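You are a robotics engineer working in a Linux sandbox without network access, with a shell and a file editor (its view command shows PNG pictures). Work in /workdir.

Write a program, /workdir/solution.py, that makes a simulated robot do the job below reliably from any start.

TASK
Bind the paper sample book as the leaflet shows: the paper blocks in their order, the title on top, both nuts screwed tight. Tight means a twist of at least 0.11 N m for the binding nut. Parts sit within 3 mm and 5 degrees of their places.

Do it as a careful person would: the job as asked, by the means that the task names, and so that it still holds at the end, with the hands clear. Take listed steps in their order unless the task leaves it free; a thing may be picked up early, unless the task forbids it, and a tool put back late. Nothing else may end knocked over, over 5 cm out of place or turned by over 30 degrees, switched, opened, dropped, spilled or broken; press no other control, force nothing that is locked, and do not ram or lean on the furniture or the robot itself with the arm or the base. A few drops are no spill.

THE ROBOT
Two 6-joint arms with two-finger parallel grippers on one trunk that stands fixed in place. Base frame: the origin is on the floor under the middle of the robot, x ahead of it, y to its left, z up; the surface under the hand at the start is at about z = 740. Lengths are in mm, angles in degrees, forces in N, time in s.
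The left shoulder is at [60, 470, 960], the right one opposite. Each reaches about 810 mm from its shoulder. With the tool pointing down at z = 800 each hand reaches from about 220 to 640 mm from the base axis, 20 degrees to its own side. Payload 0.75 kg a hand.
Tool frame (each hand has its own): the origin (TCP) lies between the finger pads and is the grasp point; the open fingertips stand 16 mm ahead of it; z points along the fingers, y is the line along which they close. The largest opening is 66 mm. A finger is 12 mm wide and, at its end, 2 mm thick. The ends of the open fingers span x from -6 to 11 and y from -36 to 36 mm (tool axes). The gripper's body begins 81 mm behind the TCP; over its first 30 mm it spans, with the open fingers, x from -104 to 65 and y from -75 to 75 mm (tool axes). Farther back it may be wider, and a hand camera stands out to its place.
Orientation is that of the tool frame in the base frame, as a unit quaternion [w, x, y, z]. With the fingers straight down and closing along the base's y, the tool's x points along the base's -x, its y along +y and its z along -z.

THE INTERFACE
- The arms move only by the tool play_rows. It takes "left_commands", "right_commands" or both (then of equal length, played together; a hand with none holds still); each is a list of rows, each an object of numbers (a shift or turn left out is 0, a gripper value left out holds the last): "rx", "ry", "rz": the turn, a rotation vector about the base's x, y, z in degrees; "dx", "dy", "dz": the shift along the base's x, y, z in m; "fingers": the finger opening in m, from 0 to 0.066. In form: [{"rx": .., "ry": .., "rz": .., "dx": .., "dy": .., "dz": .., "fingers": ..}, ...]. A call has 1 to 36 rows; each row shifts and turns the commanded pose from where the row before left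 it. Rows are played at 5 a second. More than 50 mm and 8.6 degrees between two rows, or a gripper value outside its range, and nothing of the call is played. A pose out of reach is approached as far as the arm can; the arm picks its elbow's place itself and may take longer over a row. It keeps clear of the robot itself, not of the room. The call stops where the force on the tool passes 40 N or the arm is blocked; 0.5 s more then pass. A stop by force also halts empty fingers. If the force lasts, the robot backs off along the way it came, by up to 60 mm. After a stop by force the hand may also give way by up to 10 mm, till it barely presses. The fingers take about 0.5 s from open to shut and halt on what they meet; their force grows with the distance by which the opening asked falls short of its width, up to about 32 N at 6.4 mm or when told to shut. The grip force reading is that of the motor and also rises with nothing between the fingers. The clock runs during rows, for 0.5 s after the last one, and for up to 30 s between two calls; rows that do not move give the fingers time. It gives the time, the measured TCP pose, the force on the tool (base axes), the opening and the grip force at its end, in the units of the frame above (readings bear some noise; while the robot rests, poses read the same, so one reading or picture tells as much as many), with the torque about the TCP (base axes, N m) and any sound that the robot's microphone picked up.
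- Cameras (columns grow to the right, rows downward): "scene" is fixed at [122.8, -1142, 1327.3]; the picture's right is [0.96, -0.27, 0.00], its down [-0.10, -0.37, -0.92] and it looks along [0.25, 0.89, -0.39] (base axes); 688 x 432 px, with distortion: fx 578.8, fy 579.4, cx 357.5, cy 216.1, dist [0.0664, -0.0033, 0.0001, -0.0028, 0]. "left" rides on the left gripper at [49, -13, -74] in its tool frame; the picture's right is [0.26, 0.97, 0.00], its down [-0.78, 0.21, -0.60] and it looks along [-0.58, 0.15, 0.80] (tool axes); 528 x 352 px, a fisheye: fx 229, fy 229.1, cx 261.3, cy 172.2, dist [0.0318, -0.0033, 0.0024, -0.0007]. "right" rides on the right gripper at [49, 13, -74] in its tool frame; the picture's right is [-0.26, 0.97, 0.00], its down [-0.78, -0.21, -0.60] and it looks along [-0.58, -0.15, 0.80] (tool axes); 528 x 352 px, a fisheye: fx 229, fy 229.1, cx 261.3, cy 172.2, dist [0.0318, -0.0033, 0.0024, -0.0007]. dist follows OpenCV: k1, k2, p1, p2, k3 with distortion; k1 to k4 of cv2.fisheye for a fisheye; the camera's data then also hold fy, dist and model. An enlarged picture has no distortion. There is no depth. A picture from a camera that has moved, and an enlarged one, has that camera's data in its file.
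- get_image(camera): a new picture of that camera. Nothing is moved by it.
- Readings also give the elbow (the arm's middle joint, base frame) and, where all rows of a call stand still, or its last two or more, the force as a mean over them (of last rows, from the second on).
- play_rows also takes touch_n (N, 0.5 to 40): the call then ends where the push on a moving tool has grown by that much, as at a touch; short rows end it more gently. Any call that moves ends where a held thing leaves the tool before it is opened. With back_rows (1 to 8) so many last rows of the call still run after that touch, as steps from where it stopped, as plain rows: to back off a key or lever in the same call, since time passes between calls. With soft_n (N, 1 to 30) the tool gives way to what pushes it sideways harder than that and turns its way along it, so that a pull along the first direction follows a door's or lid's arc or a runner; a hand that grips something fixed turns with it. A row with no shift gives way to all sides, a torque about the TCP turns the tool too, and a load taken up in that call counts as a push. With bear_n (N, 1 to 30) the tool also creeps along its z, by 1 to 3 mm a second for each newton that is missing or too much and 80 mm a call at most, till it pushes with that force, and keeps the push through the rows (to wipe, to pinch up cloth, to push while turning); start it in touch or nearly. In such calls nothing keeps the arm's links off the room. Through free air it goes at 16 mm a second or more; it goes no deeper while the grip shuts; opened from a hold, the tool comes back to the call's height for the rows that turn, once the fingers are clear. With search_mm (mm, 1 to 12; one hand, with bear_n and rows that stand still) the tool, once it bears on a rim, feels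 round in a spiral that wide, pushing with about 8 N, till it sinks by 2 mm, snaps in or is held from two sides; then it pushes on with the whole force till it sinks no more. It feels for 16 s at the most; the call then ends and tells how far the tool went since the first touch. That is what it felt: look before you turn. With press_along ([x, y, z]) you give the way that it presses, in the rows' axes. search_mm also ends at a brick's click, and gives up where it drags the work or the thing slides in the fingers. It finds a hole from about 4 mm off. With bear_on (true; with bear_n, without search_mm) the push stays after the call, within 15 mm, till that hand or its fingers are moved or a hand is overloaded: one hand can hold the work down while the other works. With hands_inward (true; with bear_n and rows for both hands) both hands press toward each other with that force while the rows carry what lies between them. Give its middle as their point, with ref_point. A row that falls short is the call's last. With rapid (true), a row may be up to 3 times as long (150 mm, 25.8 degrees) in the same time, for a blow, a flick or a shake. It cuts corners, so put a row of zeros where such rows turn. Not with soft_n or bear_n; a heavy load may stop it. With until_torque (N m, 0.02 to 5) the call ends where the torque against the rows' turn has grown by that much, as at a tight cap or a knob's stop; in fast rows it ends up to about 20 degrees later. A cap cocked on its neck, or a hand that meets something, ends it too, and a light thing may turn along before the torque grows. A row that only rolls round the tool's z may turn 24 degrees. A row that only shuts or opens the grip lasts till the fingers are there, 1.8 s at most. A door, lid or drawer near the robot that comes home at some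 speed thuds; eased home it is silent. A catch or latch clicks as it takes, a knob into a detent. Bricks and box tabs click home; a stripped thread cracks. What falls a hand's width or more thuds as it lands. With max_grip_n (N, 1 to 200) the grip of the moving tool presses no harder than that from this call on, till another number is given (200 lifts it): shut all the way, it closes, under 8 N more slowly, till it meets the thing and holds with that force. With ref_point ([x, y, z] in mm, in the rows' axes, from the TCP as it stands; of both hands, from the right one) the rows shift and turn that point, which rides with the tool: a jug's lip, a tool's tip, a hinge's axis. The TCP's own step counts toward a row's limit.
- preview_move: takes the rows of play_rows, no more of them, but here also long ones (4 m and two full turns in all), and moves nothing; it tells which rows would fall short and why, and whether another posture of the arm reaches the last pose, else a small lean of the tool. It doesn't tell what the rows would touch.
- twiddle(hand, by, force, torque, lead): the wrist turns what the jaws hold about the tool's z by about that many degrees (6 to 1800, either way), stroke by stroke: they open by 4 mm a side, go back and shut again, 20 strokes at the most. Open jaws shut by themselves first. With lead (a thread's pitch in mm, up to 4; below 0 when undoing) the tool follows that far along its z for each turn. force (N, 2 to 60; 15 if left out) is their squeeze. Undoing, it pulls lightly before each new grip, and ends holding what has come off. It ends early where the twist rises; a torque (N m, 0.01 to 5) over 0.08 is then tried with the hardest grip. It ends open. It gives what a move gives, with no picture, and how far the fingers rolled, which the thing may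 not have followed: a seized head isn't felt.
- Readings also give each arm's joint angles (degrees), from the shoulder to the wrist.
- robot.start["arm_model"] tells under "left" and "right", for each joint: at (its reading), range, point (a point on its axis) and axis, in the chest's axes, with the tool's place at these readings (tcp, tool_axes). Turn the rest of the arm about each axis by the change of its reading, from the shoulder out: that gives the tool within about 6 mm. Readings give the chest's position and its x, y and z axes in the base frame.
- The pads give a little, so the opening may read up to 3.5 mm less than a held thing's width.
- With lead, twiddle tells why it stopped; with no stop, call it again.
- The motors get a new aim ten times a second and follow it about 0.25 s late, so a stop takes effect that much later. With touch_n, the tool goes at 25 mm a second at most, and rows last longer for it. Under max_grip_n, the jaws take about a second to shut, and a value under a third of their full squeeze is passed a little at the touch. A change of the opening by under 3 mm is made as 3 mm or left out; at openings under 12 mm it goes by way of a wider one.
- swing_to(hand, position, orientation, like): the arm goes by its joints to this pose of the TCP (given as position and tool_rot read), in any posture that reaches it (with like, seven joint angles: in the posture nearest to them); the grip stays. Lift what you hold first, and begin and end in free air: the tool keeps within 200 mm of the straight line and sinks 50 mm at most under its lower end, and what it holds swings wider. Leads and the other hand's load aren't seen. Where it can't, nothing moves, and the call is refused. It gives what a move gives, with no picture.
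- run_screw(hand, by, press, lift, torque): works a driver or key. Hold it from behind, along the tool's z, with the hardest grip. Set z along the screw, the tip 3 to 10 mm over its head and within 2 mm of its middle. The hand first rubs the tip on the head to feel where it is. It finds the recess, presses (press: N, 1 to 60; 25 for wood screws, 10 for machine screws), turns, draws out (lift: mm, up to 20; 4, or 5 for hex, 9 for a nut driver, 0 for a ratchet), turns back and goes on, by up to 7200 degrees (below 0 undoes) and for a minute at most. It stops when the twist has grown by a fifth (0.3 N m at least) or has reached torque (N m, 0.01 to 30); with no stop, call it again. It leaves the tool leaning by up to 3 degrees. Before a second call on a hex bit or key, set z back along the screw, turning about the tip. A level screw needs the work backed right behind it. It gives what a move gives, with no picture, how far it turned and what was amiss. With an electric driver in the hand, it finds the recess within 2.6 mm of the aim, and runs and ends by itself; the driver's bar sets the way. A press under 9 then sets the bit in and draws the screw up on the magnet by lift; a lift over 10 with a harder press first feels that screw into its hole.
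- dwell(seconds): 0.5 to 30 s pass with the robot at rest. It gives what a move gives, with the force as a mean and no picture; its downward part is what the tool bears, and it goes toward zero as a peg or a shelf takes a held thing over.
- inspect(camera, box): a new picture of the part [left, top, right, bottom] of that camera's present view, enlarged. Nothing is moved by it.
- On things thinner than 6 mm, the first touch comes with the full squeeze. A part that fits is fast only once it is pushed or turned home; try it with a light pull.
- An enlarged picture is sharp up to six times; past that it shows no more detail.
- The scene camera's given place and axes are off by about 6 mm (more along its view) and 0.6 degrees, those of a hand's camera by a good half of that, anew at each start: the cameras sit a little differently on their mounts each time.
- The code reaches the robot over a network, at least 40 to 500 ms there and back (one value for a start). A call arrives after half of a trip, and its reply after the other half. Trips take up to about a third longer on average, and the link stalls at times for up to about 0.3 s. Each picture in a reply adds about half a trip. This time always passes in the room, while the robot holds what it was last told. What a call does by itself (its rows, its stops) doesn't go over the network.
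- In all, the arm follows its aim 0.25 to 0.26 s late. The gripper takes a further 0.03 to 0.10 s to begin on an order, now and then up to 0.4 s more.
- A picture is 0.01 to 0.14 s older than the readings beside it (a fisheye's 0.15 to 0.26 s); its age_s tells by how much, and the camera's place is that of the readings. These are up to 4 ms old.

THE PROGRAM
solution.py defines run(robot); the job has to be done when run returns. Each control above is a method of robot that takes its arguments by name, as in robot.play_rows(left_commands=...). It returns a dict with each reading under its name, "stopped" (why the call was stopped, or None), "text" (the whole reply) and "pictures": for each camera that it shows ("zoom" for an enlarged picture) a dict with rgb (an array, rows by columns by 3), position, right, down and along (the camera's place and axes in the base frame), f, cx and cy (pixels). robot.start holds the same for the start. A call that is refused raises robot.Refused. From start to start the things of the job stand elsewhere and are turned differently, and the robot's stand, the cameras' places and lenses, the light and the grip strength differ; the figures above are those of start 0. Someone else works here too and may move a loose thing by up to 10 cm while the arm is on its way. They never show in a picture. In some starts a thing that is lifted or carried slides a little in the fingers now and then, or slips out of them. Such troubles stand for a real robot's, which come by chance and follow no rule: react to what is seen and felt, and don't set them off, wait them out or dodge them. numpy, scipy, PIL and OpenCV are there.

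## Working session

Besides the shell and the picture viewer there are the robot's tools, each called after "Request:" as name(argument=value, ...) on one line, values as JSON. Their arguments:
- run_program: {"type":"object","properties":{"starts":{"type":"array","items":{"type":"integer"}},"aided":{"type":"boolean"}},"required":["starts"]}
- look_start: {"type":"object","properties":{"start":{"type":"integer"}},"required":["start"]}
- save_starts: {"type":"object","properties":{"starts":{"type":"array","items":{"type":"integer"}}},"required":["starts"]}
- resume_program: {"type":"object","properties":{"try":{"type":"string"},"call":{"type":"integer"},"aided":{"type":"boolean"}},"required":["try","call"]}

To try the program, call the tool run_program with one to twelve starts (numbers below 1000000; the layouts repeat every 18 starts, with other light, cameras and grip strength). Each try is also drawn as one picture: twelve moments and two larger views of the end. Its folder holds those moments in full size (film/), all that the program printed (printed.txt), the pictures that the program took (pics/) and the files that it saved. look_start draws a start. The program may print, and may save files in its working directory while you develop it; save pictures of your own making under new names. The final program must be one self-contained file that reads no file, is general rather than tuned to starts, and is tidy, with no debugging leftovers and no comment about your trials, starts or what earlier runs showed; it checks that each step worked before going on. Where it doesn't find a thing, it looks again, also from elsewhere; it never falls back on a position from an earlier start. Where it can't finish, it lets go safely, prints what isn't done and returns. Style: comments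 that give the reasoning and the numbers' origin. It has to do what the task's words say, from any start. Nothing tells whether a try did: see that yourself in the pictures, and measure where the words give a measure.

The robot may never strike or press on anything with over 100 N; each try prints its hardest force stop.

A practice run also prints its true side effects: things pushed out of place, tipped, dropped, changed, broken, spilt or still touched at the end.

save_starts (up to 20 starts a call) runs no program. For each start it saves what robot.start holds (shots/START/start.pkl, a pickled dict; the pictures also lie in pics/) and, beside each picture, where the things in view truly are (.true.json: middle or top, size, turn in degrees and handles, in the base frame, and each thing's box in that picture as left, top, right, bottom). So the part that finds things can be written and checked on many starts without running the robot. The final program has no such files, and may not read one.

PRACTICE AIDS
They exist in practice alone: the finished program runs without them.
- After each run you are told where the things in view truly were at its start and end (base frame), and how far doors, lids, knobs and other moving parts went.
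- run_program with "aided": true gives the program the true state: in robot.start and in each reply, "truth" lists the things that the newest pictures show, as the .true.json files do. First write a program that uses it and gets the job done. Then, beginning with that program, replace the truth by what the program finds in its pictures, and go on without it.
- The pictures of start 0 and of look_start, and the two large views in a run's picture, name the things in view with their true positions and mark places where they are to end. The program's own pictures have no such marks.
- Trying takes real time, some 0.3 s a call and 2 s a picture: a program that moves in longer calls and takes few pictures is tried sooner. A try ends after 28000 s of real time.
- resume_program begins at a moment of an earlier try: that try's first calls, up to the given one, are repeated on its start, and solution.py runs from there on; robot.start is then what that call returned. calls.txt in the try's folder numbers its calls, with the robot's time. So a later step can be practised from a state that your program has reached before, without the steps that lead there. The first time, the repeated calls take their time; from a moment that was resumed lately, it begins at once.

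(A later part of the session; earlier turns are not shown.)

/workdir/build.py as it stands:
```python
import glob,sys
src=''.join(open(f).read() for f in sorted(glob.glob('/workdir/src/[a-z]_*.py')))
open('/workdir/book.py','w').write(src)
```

```bash
cd /workdir && python build.py && wc -l book.py src/*.py && cat solution.py && cat dbg.py
```

```text
  1556 book.py
    74 src/a_geom.py
   176 src/b_view.py
   315 src/c_arm.py
   191 src/d_parts.py
   170 src/e_bench.py
   297 src/f_bind.py
   284 src/g_nuts.py
    49 src/h_run.py
  3112 total
import sys,traceback,io,time; sys.path.insert(0,'/workdir')
from dbg import *
RETIGHT=False
def run(robot):
  out=sys.stdout; sys.stdout=open('out.txt','w',buffering=1); t0=time.time(); robot=Count(robot); end='OK'
  b=Job(robot)
  try:
    for k,(name,step) in enumerate(b.steps()):
        TAG[0]='nut%d'%(k-7) if k>6 else name.split()[2]; print('==',name,calls(),'pic',len(LOG),'real %.0f cpu %.0f'%(time.time()-t0,time.process_time())); step(); save(b,'s%d'%k)
        if k==7: first=b.arms[0] if b.book.nuts[1] else b.arms[1]
    if b.undone: end='DOUBT %s'%b.undone
    if RETIGHT:
        TAG[0]='re'; nut=Nut(); b.check_book(first); b.book.nuts[post_of(first)]=None
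        print('re',first.side,b.nut_on_book(first,nut)); b.book.nuts[post_of(first)]=51; b.tighten(first,nut)
  except Exception as e: traceback.print_exc(file=sys.stdout); end='FAIL %s: %r'%(name,e)
  try:
    b.clear_hands(); print('V2',verdict(robot))
  except Exception as e: traceback.print_exc(file=sys.stdout)
  print('END',end,calls(),'real %.0f'%(time.time()-t0)); dump(); sys.stdout=out; print(end)
import pickle,sys,importlib
sys.path.insert(0,'/workdir')
import book; importlib.reload(book)
from book import *
np.set_printoptions(precision=2,suppress=True,linewidth=200)
LOG=[]
_look=Arm.look
def look(self,*a,**k):
    v=_look(self,*a,**k)
    LOG.append(dict(side=self.side,q=v.q,pic=v.picture,opening=self.opening,camera=v.camera,mount=self.mount,tag=TAG[0],t=self.reply['t'])); return v
TAG=['']
Arm.look=look
PLAY=[]
_play=Arm.play
def play(self,c,*a,**k):
    q0=self.q.copy(); r=_play(self,c,*a,**k)
    PLAY.append(dict(side=self.side,q0=q0,q=self.q.copy(),qc=c[-1].copy() if len(c) else None,n=len(c),tag=TAG[0],stopped=r,F=self.reply[self.side+'_wrist_force'],M=self.reply[self.side+'_wrist_torque'],t=self.reply['t'])); return r
Arm.play=play
def save(b,name):
    rs=(b.robot,b.surveys); b.robot=None; sv=[(a,v.picture if hasattr(v,'picture') else a.lens,v.q,66) for a,v in b.surveys]; b.surveys=sv
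    for a in b.arms: a.robot=None
    ex={k:b.__dict__.pop(k) for k in('mount_fit','sightings') if k in b.__dict__}
    pickle.dump(b,open(name+'.pkl','wb'))
    b.robot,b.surveys=rs
    for a in b.arms: a.robot=b.robot
def load(robot,path):
    b=pickle.load(open(path,'rb')); b.robot=robot; sv=b.surveys; b.surveys=[]
    for a in b.arms: a.robot=robot
    for a,p,q,o in sv:
        v=View(p,a.tool(q)@a.mount,a.mount,o); v.q=q; v.picture=p; b.surveys.append((a,v))
    return b
def dump(**k): pickle.dump(dict(log=LOG,play=PLAY,**k),open('log.pkl','wb'))
N=[0]
class Count:
    def __init__(s,r): s.r=r; s.start=r.start; s.Refused=r.Refused
    def __getattr__(s,k):
        f=getattr(s.r,k)
        def g(*a,**kw):
            N[0]+=1; out=f(*a,**kw)
            if out.get('stopped'): print('   [stopped %d %s: %s]'%(N[0],k,out['stopped']))
            ex=[l for l in out['text'].split('\n') if k in('play_rows','dwell','swing_to') and 'joints allow' not in l and not l.startswith(('t:','left_','right_','chest','stopped'))]
            if ex: print('   [%d %s]'%(N[0],ex))
            return out
        return g
def calls(): return 'call %d'%N[0]
def verdict(robot):
    """compact truth check (aided runs only)"""
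    r=robot.get_image(camera='scene'); T=r.get('truth')
    if not T: return 'unaided'
    B=[t for t in T if t['name']=='back cover']
    if not B: return 'no back cover'
    key='yaw'
    F=inv(lying(*B[0]['centre'][:2],740,B[0][key])); out=[]
    for t in T:
        if any(w in t['name'] for w in('block','front','nut')):
            p=carry(F,t['centre']); out.append('%s %.0f,%.0f,%.1f/%.0f'%(t['name'][:3],*p,wrap(t[key]-B[0][key])))
    return '; '.join(out)
```

```bash
cd /workdir && cat src/a_geom.py src/b_view.py src/c_arm.py
```

```text
from contextlib import suppress
from functools import cached_property, partial
from itertools import product

import cv2
import numpy as np
from scipy import ndimage
from scipy.optimize import least_squares
from scipy.spatial.transform import Rotation


class Trouble(Exception):
    """A step that cannot be done; its text says which."""


class Slipped(Trouble):
    """The thing in the hand has left it."""


# ---------------------------------------------------------------- poses
# A pose is a 4x4 matrix. Lengths are in mm and angles in degrees throughout.

def pose(axes=np.eye(3), origin=(0, 0, 0)):
    T = np.eye(4)
    T[:3, :3], T[:3, 3] = axes, origin
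    return T


def shift(x=0., y=0., z=0.):
    return pose(origin=(x, y, z))


def turn(x=0., y=0., z=0.):
    return pose(cv2.Rodrigues(np.radians([x, y, z]))[0])


def inv(T):
    return pose(T[:3, :3].T, -T[:3, :3].T @ T[:3, 3])


def carry(T, points):
    return np.asarray(points, float) @ T[:3, :3].T + T[:3, 3]


def from_vector(v):
    return pose(turn(*v[3:])[:3, :3], v[:3])


def to_vector(T):
    return np.r_[T[:3, 3], Rotation.from_matrix(T[:3, :3]).as_rotvec(degrees=True)]


def difference(goal, T):
    """Shift and turn, in the base axes, that take T to the goal."""
    return to_vector(pose(goal[:3, :3] @ T[:3, :3].T, goal[:3, 3] - T[:3, 3]))


def lying(x, y, z, yaw):
    return shift(x, y, z) @ turn(z=yaw)


def yaw_of(T):
    return np.degrees(np.arctan2(T[1, 0], T[0, 0]))


def tilt_of(T):
    return np.degrees(np.arccos(min(1., abs(T[2, 2]))))


def wrap(angle):
    return (angle + 180) % 360 - 180


DOWN = turn(x=180)      # fingers straight down, the tool's x along the x of the frame before it


# ---------------------------------------------------------------- pictures

# Colours as log(red / green) and log(blue / green), which shading leaves alone: means over many
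# pictures, some 0.3 apart where a camera's cast is about 0.07. Brass comes out as yellow.
COLOURS = {'purple': (.38, .31), 'blue': (-.28, .28), 'green': (-.44, -.45), 'white': (.04, -.04),
           'pink': (.5, .14), 'yellow': (.12, -.93), 'wood': (.25, -.38), 'table': (-.08, -.2),
           'shaded table': (-.11, -.07), 'room': (-.14, .13)}
COLOUR = {name: index + 1 for index, name in enumerate(COLOURS)}        # 0 stands for unseen

class View:
    """A picture from a hand camera, with that camera's pose as well as it is known."""

    def __init__(self, picture, camera, mount, opening):
        self.rgb = picture['rgb']
        self.size = np.array(self.rgb.shape[1::-1])
        self.focal = np.array([picture['f'], picture.get('fy', picture['f'])])
        self.centre = np.array([picture['cx'], picture['cy']])
        self.fisheye = picture['dist'] if picture.get('model') == 'fisheye' else None
        self.camera = camera
        rgb = self.rgb.astype(np.float32)
        # The lens blurs in linear light, so edges are placed in that; they are picked out in
        # logarithms with most of the brightness taken off, where shadows hardly show.
        self.light = (rgb / 255) ** 2.2
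        log = np.log(rgb + 8)
        self.tone = log - .8 * log.mean(2, keepdims=True)
        self.clear = np.zeros(self.rgb.shape[:2], np.uint8)
        self.clear[3:-3, 3:-3] = 1
        if self.fisheye is not None:        # its picture is a disc, of about 1.15 f
            rows, columns = np.indices(self.clear.shape)
            self.clear[np.hypot(columns - self.centre[0], rows - self.centre[1]) > 1.1 * self.focal[0]] = 0
        for side in (-1, 1):
            self.hide(camera @ inv(mount), FINGER_HULL * (1, side, 1) + (0, side * opening / 2, 0))

    @property
    def eye(self):
        return self.camera[:3, 3]

    def hide(self, T, corners):
        """Leaves out what lies behind the convex body with these corners."""
        between = np.linspace(0, 1, 9)[:, None, None, None]
        points = carry(T, corners[:, None] * between + corners * (1 - between)).reshape(-1, 3)
        pixels = self.pixels(points[carry(inv(self.camera), points)[:, 2] > 5])
        cv2.fillConvexPoly(self.clear, cv2.convexHull(pixels.round().astype(np.int32)), 0)

    def pixels(self, points):
        p = carry(inv(self.camera), points)
        if self.fisheye is None:
            return p[..., :2] / np.maximum(p[..., 2:], 1) * self.focal + self.centre
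        radius = np.hypot(p[..., 0], p[..., 1]) + 1e-9
        angle = np.arctan2(radius, p[..., 2])
        bent = np.minimum(angle, 1.5)
        bent = bent * (1 + sum(k * bent ** (2 * i + 2) for i, k in enumerate(self.fisheye)))
        return p[..., :2] * (bent / radius)[..., None] * self.focal + self.centre

    def sample(self, image, pixels, how=cv2.INTER_LINEAR):
        pixels = np.clip(pixels, -9, 9999).astype(np.float32)
        return cv2.remap(image, pixels[..., 0], pixels[..., 1], how)

    def shows(self, points):
        return self.sample(self.clear, self.pixels(points)[None])[0] > 0

    @cached_property
    def colours(self):
        smooth = cv2.GaussianBlur(self.tone, (0, 0), 1)
        ratios = smooth[..., None, [0, 2]] - smooth[..., None, 1:2]
        nearest = ((ratios - np.float32(list(COLOURS.values()))) ** 2).sum(3).argmin(2)
        return (nearest + 1).astype(np.uint8) * self.clear

    def plan(self, z):
        """Where the plane at height z shows, for a grid of millimetres (columns x, rows y), and the
        base x and y of the grid's first point."""
        span = int(min(380, 1.5 * (self.eye[2] - z)))
        corner = self.eye[:2].round() - span
        x, y = np.meshgrid(corner[0] + np.arange(2 * span), corner[1] + np.arange(2 * span))
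        return self.pixels(np.dstack([x, y, np.full_like(x, z)])), corner


# An outline is an array with a row for each point on an edge: the point, the edge's direction, and
# how far above it a second edge runs that may show instead (the top of a side seen at a slant).

def line(a, b, count, rise=0):
    a, b = np.array(a, float), np.array(b, float)
    along = (np.arange(count)[:, None] + .5) / count
    return np.hstack([a + along * (b - a), np.tile([*(b - a) / np.linalg.norm(b - a), rise], (count, 1))])


def circle(centre, radius, count):
    angle = np.arange(count) * 2 * np.pi / count
    cos, sin, zero = np.cos(angle), np.sin(angle), np.zeros(count)
    return np.c_[centre + radius * np.c_[cos, sin, zero], -sin, cos, zero, zero]


def project(view, T, outline):
    """Where the outline's points show, and the directions along and across it there."""
    pixels = view.pixels(carry(T, outline[:, :3]))
    along = view.pixels(carry(T, outline[:, :3] + .1 * outline[:, 3:6])) - pixels
    along /= np.linalg.norm(along, axis=1, keepdims=True) + 1e-12
    return pixels, along, along[:, ::-1] * (-1, 1)


def find_edges(view, T, outline, reach):
    """For each point of the outline, the edge within about `reach` pixels across it: its place,
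    the direction across, and how many pixels off it is (infinite if there is none)."""
    pixels, along, across = project(view, T, outline)
    steps = np.arange(-reach - 3, reach + 3.1, .5)
    path = pixels[:, None] + steps[:, None] * across[:, None]
    fine = reach <= 3
    profile = np.mean([view.sample(view.light if fine else view.tone, path + side * along[:, None])
                       for side in (-1.5, 0, 1.5)], 0)
    slope = 2 * np.linalg.norm(ndimage.gaussian_filter1d(profile, 1.5, axis=1, order=1), axis=2)
    if fine:
        slope /= 4 * profile.mean((1, 2))[:, None] + .01       # as a contrast, like the other
    peak = np.zeros_like(slope, bool)
    peak[:, 3:-3] = (slope[:, 3:-3] >= slope[:, 2:-4]) & (slope[:, 3:-3] > slope[:, 4:-2])
    best = np.clip(np.argmax(slope * peak * np.exp(-.5 * (steps / reach) ** 2), 1), 1, len(steps) - 2)
    rows = np.arange(len(best))
    before, at, after = (slope[rows, best + k] for k in (-1, 0, 1))
    offset = steps[best] + .25 * (before - after) / np.minimum(before - 2 * at + after, -1e-9)
    found = peak[rows, best] & (at > .02) & view.shows(carry(T, outline[:, :3]))      # grain alone gives about 0.01
    return pixels + offset[:, None] * across, across, np.where(found, abs(offset), np.inf)


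class Fit:
    """The pose at which an outline best matches the edges in some views.

    `outline(eye)` gives it as seen from that place in its own frame. `spread` tells how far the
    pose may be from the guess, along and about the guess's own axes; `slack` how many mm the
    outline may lie off in the picture. `share` is the part of its visible points that met an edge.
    """

    def __init__(self, view, guess, outline, spread, slack):
        scale = view.focal[0] / np.linalg.norm(carry(guess, outline(carry(inv(guess), view.eye))[:, :3].mean(0)) - view.eye)
        reaches = np.geomspace(max(4., slack * scale), 3.5, 4).tolist() + [3, 2]
        state, prior = np.zeros(6), 1 / np.array(spread, float) ** 2
        for reach in reaches:
            T = guess @ from_vector(state)
            edges = outline(carry(inv(T), view.eye))
            places, across, off = find_edges(view, T, edges, reach)
            if reach <= 3 and edges[:, 6].any():
                upper = edges.copy()
                upper[:, 2] += edges[:, 6]
                other = find_edges(view, T, upper, reach)
                nearer = other[2] < off
                for ours, theirs in zip((edges, places, across, off), (upper, *other)):
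                    ours[nearer] = theirs[nearer]
            found = np.isfinite(off)
            points, places, across = edges[found, :3], places[found], across[found]

            def misses(s):
                return ((view.pixels(carry(guess @ from_vector(s), points)) - places) * across).sum(1)
            for step in range(4):
                miss = misses(state)
                slopes = np.array([misses(state + .01 * e) - miss for e in np.eye(6)]).T / .01
                # Neighbouring points err alike, so each counts as if it were good to reach / 2.
                weight = (2 / reach) ** 2 / (1 + (5 * miss / reach) ** 2) ** min(step + 1, 2)
                normal = slopes.T @ (slopes * weight[:, None]) + np.diag(prior)
                state = state - np.linalg.solve(normal, slopes.T @ (weight * miss) + prior * state)
        self.pose, self.covariance, self.view = guess @ from_vector(state), np.linalg.inv(normal), view
        self.outline, self.scale = edges, scale
        self.visible = view.shows(carry(self.pose, edges[:, :3]))
        near = max(1.2, .55 * scale)        # edges are bevelled
        self.matched = find_edges(view, self.pose, edges, 3.5)[2] < near      # by colour, past a shadow
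        self.matched[found] |= abs(misses(state)) < near
        self.share = self.matched.sum() / max(1, self.visible.sum())

    @cached_property
    def clarity(self):
        """From 0 to 1: how much the two sides of the outline differ. Unlike the share, it is not
        fooled by the grain of a dark close-up."""
        pixels, along, across = project(self.view, self.pose, self.outline)
        step = max(1.5, .5 * self.scale) * across
        around = np.array([a * along + b * across for a, b in product((-1, 0, 1), repeat=2)]) * max(.8, .18 * self.scale)
        one, other = (np.log(self.view.sample(self.view.rgb, pixels + side + around).mean(0) + 12) for side in (-step, step))
        return (np.minimum(np.linalg.norm(one - other, axis=1) / .35, 1) * self.visible).sum() / max(1, self.visible.sum())


# ---------------------------------------------------------------- the arms

JOINTS = [0, 1, 3, 4, 5, 6]     # of the seven listed, the third does not move
REACH = 600.                    # shoulder to wrist; 606 would be the arm stretched straight
LEAST_REACH = 228.              # at about 205 the hand meets the arm's base
SPARE = (9, 3, 9, 9, 9, 9)      # degrees that a plan keeps from the joints' limits; the far parts need the shoulder's
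HAND_LENGTH = 200.              # wrist to TCP
OPEN = 66.
TIP_Z = 16.                     # the fingertips' edge in the tool frame ...
PAD_X = 3.7                     # ... and its middle: it runs from x = -1.3 to 8.7
# One finger with a margin round it, y counted outward from its inner face.
FINGER_HULL = np.array([(-2, -.7, 17), (10, -.7, 17), (-2, 3, 17), (10, 3, 17),
                        (-32, 7.5, -66), (22, 7.5, -66), (-32, 62, -66), (22, 62, -66)], float)


def finger_outline(opening):
    """The tip edge and the straight back edge of both fingers (triangulated from pictures)."""
    y = opening / 2 - .1
    one = np.vstack([line((.7, y, TIP_Z), (5.7, y, TIP_Z), 12), line((-2, y + .2, 14), (-9.22, y + 2.24, -6), 20)])
    return np.vstack([one, one * (1, -1, 1, 1, -1, 1, 1)])


def given_camera(picture):
    axes = np.array([picture['right'], picture['down'], picture['along']]).T
    return pose(Rotation.from_matrix(axes).as_matrix(), picture['position'])


class Arm:
    """One arm with its camera. Its poses are true ones: the readings with the calibration applied."""

    def __init__(self, robot, side):
        self.robot, self.side, self.sign = robot, side, 1 if side == 'left' else -1
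        model, chest = robot.start['arm_model'][side], np.array(robot.start['chest position'])
        self.zero = np.array(model['at'])[JOINTS]
        self.pivots = np.array(model['point'])[JOINTS] + chest
        self.axes = np.array(model['axis'])[JOINTS]
        self.axes /= np.linalg.norm(self.axes, axis=1, keepdims=True)
        self.limits = np.array(model['range'])[JOINTS]
        self.flange = pose(Rotation.from_matrix(np.array(model['tool_axes']).T).as_matrix(), model['tcp'] + chest)
        self.shoulder = self.pivots[1]
        self.offset, self.flex = np.zeros(6), np.zeros(6)      # what the motors' readings leave out
        self.lag_change = np.zeros((2, 6))
        self.command, self.anchored = None, False              # joint angles of the commanded pose
        self.other = None                                      # the other arm
        self.load, self.held = None, None                      # the thing in the hand, and its pose there
        self.read(robot.start)
        self.lens = robot.start['pictures'][side]
        self.mount, self.mount_covariance = inv(self.tool()) @ given_camera(self.lens), None

    # -- geometry

    def chain(self, q):
        """The tool's pose for these joint angles, and its shift and turn per degree of each."""
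        T, axes, pivots = np.eye(4), [], []
        for axis, pivot, angle in zip(self.axes, self.pivots, q - self.zero):
            axes.append(T[:3, :3] @ axis)
            pivots.append(T[:3, :3] @ pivot + T[:3, 3])
            joint = turn(*axis * angle)
            joint[:3, 3] = pivot - joint[:3, :3] @ pivot
            T = T @ joint
        T = T @ self.flange
        return T, np.vstack([np.radians(np.cross(axes, T[:3, 3] - pivots)).T, np.transpose(axes)])

    def lever(self, q):
        """The lever of the hand's weight about each joint, as a part of its usual length."""
        T, slopes = self.chain(q)
        sink = np.degrees(slopes[2]) + np.cross(slopes[3:].T, -HAND_LENGTH / 2 * T[:3, 2])[:, 2]
        return -sink / (400, 400, 250, 50, 50, 400)

    def swung(self, angle):
        """How everything that the arm has measured moves if its first joint is off by this angle."""
        return shift(*self.pivots[0]) @ turn(*self.axes[0] * angle) @ shift(*-self.pivots[0])

    def tool(self, q=None):
        q = self.q if q is None else q
        return self.chain(q + self.offset + self.flex * self.lever(q))[0]

    def solve(self, T, q):
        for _ in range(40):
            now, slopes = self.chain(q)
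            step = np.linalg.lstsq(slopes, difference(T, now), rcond=None)[0]
            q = q + step * min(1, 15 / (abs(step).max() + 1e-9))
            if abs(step).max() < 1e-3:
                break
        return q

    def stretch(self, T):
        return np.linalg.norm(T[:3, 3] - HAND_LENGTH * T[:3, 2] - self.shoulder)

    def joints_for(self, T, near=None, margin=3):
        """The readings at which the tool is truly at T (elbow up); None if it cannot get there."""
        if not 170 < self.stretch(T) <= REACH + 2:
            return None
        if near is None:
            x, y = T[:2, 3] - self.shoulder[:2]
            swing = -self.sign * np.degrees(np.arctan2(y, x))
            near = np.array([swing, 20, 85, 0, 75, wrap(swing + self.sign * (yaw_of(T) - 180))])
        q = self.solve(T, near)
        q = q - self.offset - self.flex * self.lever(q)
        q[5] = wrap(q[5])
        return q if ((q > self.limits[:, 0] + margin) & (q < self.limits[:, 1] - margin)).all() else None

    def can_reach(self, *poses):
        """Whether it gets to these poses with something to spare, for the joints and for its own base."""
        return all(self.stretch(T) > LEAST_REACH and self.joints_for(T, margin=SPARE) is not None for T in poses)

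    # -- readings

    def read(self, reply):
        self.reply = reply
        self.opening = reply[self.side + '_grip_width']
        # The angles come rounded to 0.1 degrees, a millimetre at the tool; the pose refines them.
        q = np.array(reply[self.side + '_joint angles'])[JOINTS]
        w, x, y, z = reply[self.side + '_tool_rot']
        T, slopes = self.chain(q)
        miss = difference(pose(Rotation.from_quat([x, y, z, w]).as_matrix(), reply[self.side + '_position']), T)
        weight = np.array([.5, .5, .5, 1, 1, 1])
        self.q = q + np.linalg.lstsq(np.vstack([slopes * weight[:, None], np.eye(6)]),
                                     np.r_[miss * weight, np.zeros(6)], rcond=None)[0]
        return reply

    def preview(self):
        """A stand-in for the picture that the camera would take now, to tell where things would show."""
        return View(self.lens, self.tool() @ self.mount, self.mount, self.opening)

    def look(self, points=None, margin=12, at_load=False):
        """A new picture: the whole view, or an enlargement round these points."""
        if points is None:
            picture = self.robot.get_image(camera=self.side)['pictures'][self.side]
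        else:
            whole = self.preview()
            pixels = np.clip(whole.pixels(points), 0, whole.size)
            low, high = np.maximum(pixels.min(0) - margin, 0), np.minimum(pixels.max(0) + margin, whole.size)
            picture = self.robot.inspect(camera=self.side, box=[int(v) for v in (*low, *high)])['pictures']['zoom']
        view = View(picture, self.tool() @ self.mount, self.mount, self.opening)
        view.q, view.picture = self.q, picture
        if self.load and not at_load:
            view.hide(self.tool() @ self.held, self.load.corners() * 1.04)
        return view

    def calibrate_mount(self):
        """Finds where the camera truly sits (up to 7 mm from its given place) from the open fingers."""
        view = self.look(carry(self.tool(), finger_outline(OPEN)[:, :3]), 30)
        view.clear[:] = 1
        outline = finger_outline(self.opening)
        fit = max((Fit(view, self.tool() @ shift(*start), lambda eye: outline, (9, 9, 9, .3, .3, .3), 3)
                   for start in product((-4, 0, 4), repeat=3)), key=lambda fit: fit.share)
        if fit.share > .9:
            self.mount, self.mount_covariance = inv(fit.pose) @ view.camera, fit.covariance
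        return fit.share > .9

    def calibrate(self, sightings):
        """Fits the joints' offsets so that the parts lie level, at their heights, and at the same
        place in every view. Each sighting is a part and its Fit."""
        def weight(covariance, shift_error, turn_error):
            floor = np.diag(np.repeat([shift_error, turn_error], 3) ** 2)
            return np.linalg.cholesky(np.linalg.inv(covariance + floor)).T
        weights = [weight(fit.covariance, .4, .2) for part, fit in sightings]      # the joints' play
        parts, mount = {part: fit.pose for part, fit in sightings}, self.mount
        prior = np.diag(1 / np.r_[.01, [2.5] * 5, [.5] * 6, [1] * 6, [50, 50, 1, 10] * len(parts)])
        prior[12:18, 12:18] = weight(self.mount_covariance, .1, .01)

        def misses(values):
            self.offset, self.flex, self.mount = values[:6], values[6:12], inv(from_vector(values[12:18])) @ mount
            for (part, T), (x, y, z, yaw) in zip(parts.items(), values[18:].reshape(-1, 4)):
                part.pose = lying(T[0, 3] + x, T[1, 3] + y, part.floor + z, yaw_of(T) + yaw)
            return np.concatenate([prior @ values] + [
                w @ to_vector(inv(part.pose) @ self.tool(fit.view.q) @ self.mount @ inv(fit.view.camera) @ fit.pose)
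                for (part, fit), w in zip(sightings, weights)])
        values = np.zeros(len(prior))
        for scale in (10, 2):       # a part that someone moved between two views must not count
            values = least_squares(misses, values, loss='cauchy', f_scale=scale, max_nfev=15).x
        misses(values)

    # -- moving

    def lag(self):
        """How far each joint stays off its command after moving up (first row) or down (second).
        Friction and sag, measured on moves both ways; the shoulder's grows with the arm's stretch."""
        sag = 1.5 * self.lever(self.q)[1]
        return np.array([[-.13, .3, 0, -.2, -.22, -.2], [.1, sag, .95, .2, .2, .17]]) + self.lag_change

    def anchor(self):
        """Sets the command outright. It is not known at first, nor after a call that was cut short."""
        command = self.q - self.lag().mean(0)
        T = self.chain(command)[0]
        x, y, z, w = Rotation.from_matrix(T[:3, :3]).as_quat()
        self.read(self.robot.swing_to(hand=self.side, position=T[:3, 3].tolist(), orientation=[w, x, y, z],
                                      like=self.reply[self.side + '_joint angles']))
        self.command, self.anchored = command, True

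    def play(self, commands, opening=None):
        """Plays commands given as joint angles, after setting the fingers if an opening is given.
        Returns why the call was cut short, or None."""
        path = [self.command]
        for q in commands:      # a row may take 50 mm and 8.6 degrees, or 24 if it only rolls
            step, change = difference(self.chain(q)[0], self.chain(path[-1])[0]), q - path[-1]
            size = max(np.linalg.norm(step[:3]) / 40, np.linalg.norm(step[3:]) / 7) if change[:5].any() else abs(change[5]) / 23
            path += list(np.linspace(path[-1], q, int(size) + 2)[1:])
        poses = [self.chain(q)[0] for q in path]
        steps = [difference(b, a) / (1000, 1000, 1000, 1, 1, 1) for a, b in zip(poses, poses[1:])]
        rows = [] if opening is None else [{'fingers': opening / 1000}]
        rows += [dict(zip(('dx', 'dy', 'dz', 'rx', 'ry', 'rz'), step.tolist())) for step in steps] + [{'dz': 0.}]
        self.command = path[-1]
        for first in range(0, len(rows), 36):
            reply = self.read(self.robot.play_rows(**{self.side + '_commands': rows[first:first + 36]}))
            stopped = reply['stopped'] or ('out of reach' if 'out of reach' in reply['text'] else None)
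            if stopped:     # that sets the commands of both arms to where they were then
                for arm in (self, self.other):
                    arm.read(reply)
                    arm.command, arm.anchored = arm.q, False
                break
        self.check_load()
        return stopped

    def check_load(self):
        if self.load and self.opening < self.grasp - min(6, self.grasp / 2):
            thing, self.load = self.load, None
            thing.pose = self.tool() @ self.held
            raise Slipped(f'the {thing.name} has slipped out of the {self.side} hand')

    def move(self, goal, stride=30.):
        """Goes straight to the goal, some `stride` mm a row, each joint commanded ahead by its lag."""
        end = self.joints_for(goal)
        if end is None:
            raise Trouble(f'the {self.side} arm cannot reach {goal[:3, 3].round()}')
        begin, here = self.q, self.tool()[:3, 3]
        travel = end - begin
        roll = abs(travel[5] - travel[0]) + abs(travel[3:5]).max() / 2 + abs(travel[[1, 2, 4]].sum())
        count = int(np.ceil(1.3 * max(np.linalg.norm(goal[:3, 3] - here) / stride, roll / 5, .5)))
        shares = np.linspace(0, 1, count + 1)
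        shares -= .3 * np.sin(2 * np.pi * shares) / (2 * np.pi)       # eases in and out
        path = [begin]
        for share in shares[1:-1]:
            q = begin + share * travel
            between = self.joints_for(pose(self.tool(q)[:3, :3], here + share * (goal[:3, 3] - here)), q)
            path.append(q if between is None else between)
        path.append(end)
        up, down = self.lag()
        ways = np.clip(np.diff(path, axis=0) / np.diff(shares)[:, None] / .15, -1, 1)
        stopped = self.play([q - (up + down) / 2 - way * (up - down) / 2 for q, way in zip(path[1:], ways)])
        if not stopped:     # friction differs from robot to robot, and sag from pose to pose
            moved = np.array([travel > .5, travel < -.5]) & (abs(self.q - end) < 1.5)
            self.lag_change = .9 * self.lag_change + .5 * moved * (self.q - end)
        return stopped

    def relax(self):
        """Commands each joint to the middle of its play, where it neither moves nor pushes."""
        self.play([self.q - self.lag().mean(0)])

    def roll(self, angle, opening=None):
        """Turns the last joint alone to this angle, as fast as a row may."""
        return self.play([np.r_[self.command[:5], angle]], opening)

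    def fingers(self, opening):
        self.play([], opening)

    def close_on(self, thing, width):
        """Shuts the fingers; tells whether they hold something of that width (the pads give a little)."""
        self.fingers(0)
        if width - 3.6 < self.opening < width + 2:
            self.load, self.held, self.grasp = thing, inv(self.tool()) @ thing.pose, self.opening
        return self.load is not None

    def let_go(self, opening=OPEN):
        self.load = None
        self.fingers(opening)

    def lower(self, gate, held, tolerance, depth):
        """Lowers the frame `held`, which rides with the tool, through the gate and straight on by
        `depth`, or till it meets something. Returns how far below the gate it has got.

        Every move shakes the joints by some tenths of a degree, but one that is commanded to the
        middle of its play mostly stays put. So the wrist alone takes aim, and once that is within
        the tolerance the shoulder alone goes down.
        """
        up, down = self.lag()
        command = self.q - (up + down) / 2
        command[1] = self.q[1] - up[1] - .3 * (down[1] - up[1])
        bias = -(up + down)[3:] / 2
        sways = [(0, 3.5), (0, -3.5), (3.5, 0), (-3.5, 0)] * 2
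        self.trace = []
        for _ in range(70):
            tool, slopes = self.tool(), self.chain(self.q + self.offset)[1]
            now = tool @ held
            slopes[:3] += np.radians(np.cross(slopes[3:].T, now[:3, 3] - tool[:3, 3])).T
            slopes, height = slopes[np.ix_([0, 1, 2, 5], [1, 3, 4, 5])], now[2, 3] - gate[2, 3]
            push = (command[1] - self.q[1] + up[1]) * -slopes[2, 0]               # in mm, of about 1.2 N each
            # A hole may catch on the shoulder below a post's thread; swaying under a light push frees it.
            caught = push > 3 and 8 < -height < depth - 3 and len(sways) > 0
            miss = difference(gate @ shift(*sways.pop(0)) if caught else gate, now)[[0, 1, 2, 5]]
            if caught:
                stride, miss[2] = 5 - push, 0
            elif height < -4:
                stride = np.clip(depth + height + .7, 1.5, 4)
                miss[2] = -stride
            else:
                stride = min(max(2.5, height - 6), max(1.5, depth + height + .7))
                miss[2] = -height if height > 0 else -stride / 2       # the height at which the aim counts
            step = np.linalg.solve(slopes, miss)
            aside = np.linalg.norm((slopes[:, 1:] @ step[1:]) * (1, 1, 0, .7))     # a degree is 0.7 mm at the holes
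            self.trace.append((height, aside, push, caught))
            blocked = push > (8 if height < -4 else 5) and not caught
            if height < -depth or blocked or (abs(height) < .7 and aside > 2.5 * tolerance):
                break
            bias += .25 * np.clip(step[1:], -.4, .4) * (height > 0)
            slack = .15 if height > -4 else .22         # the wrist's own friction
            command[3:] = self.q[3:] + step[1:] + bias + np.clip(.6 * step[1:], -slack, slack)
            if aside < tolerance or not .7 < height < 8:
                command[1] += stride / -slopes[2, 0]
            if self.play([command.copy()]):
                break
        return -height
```

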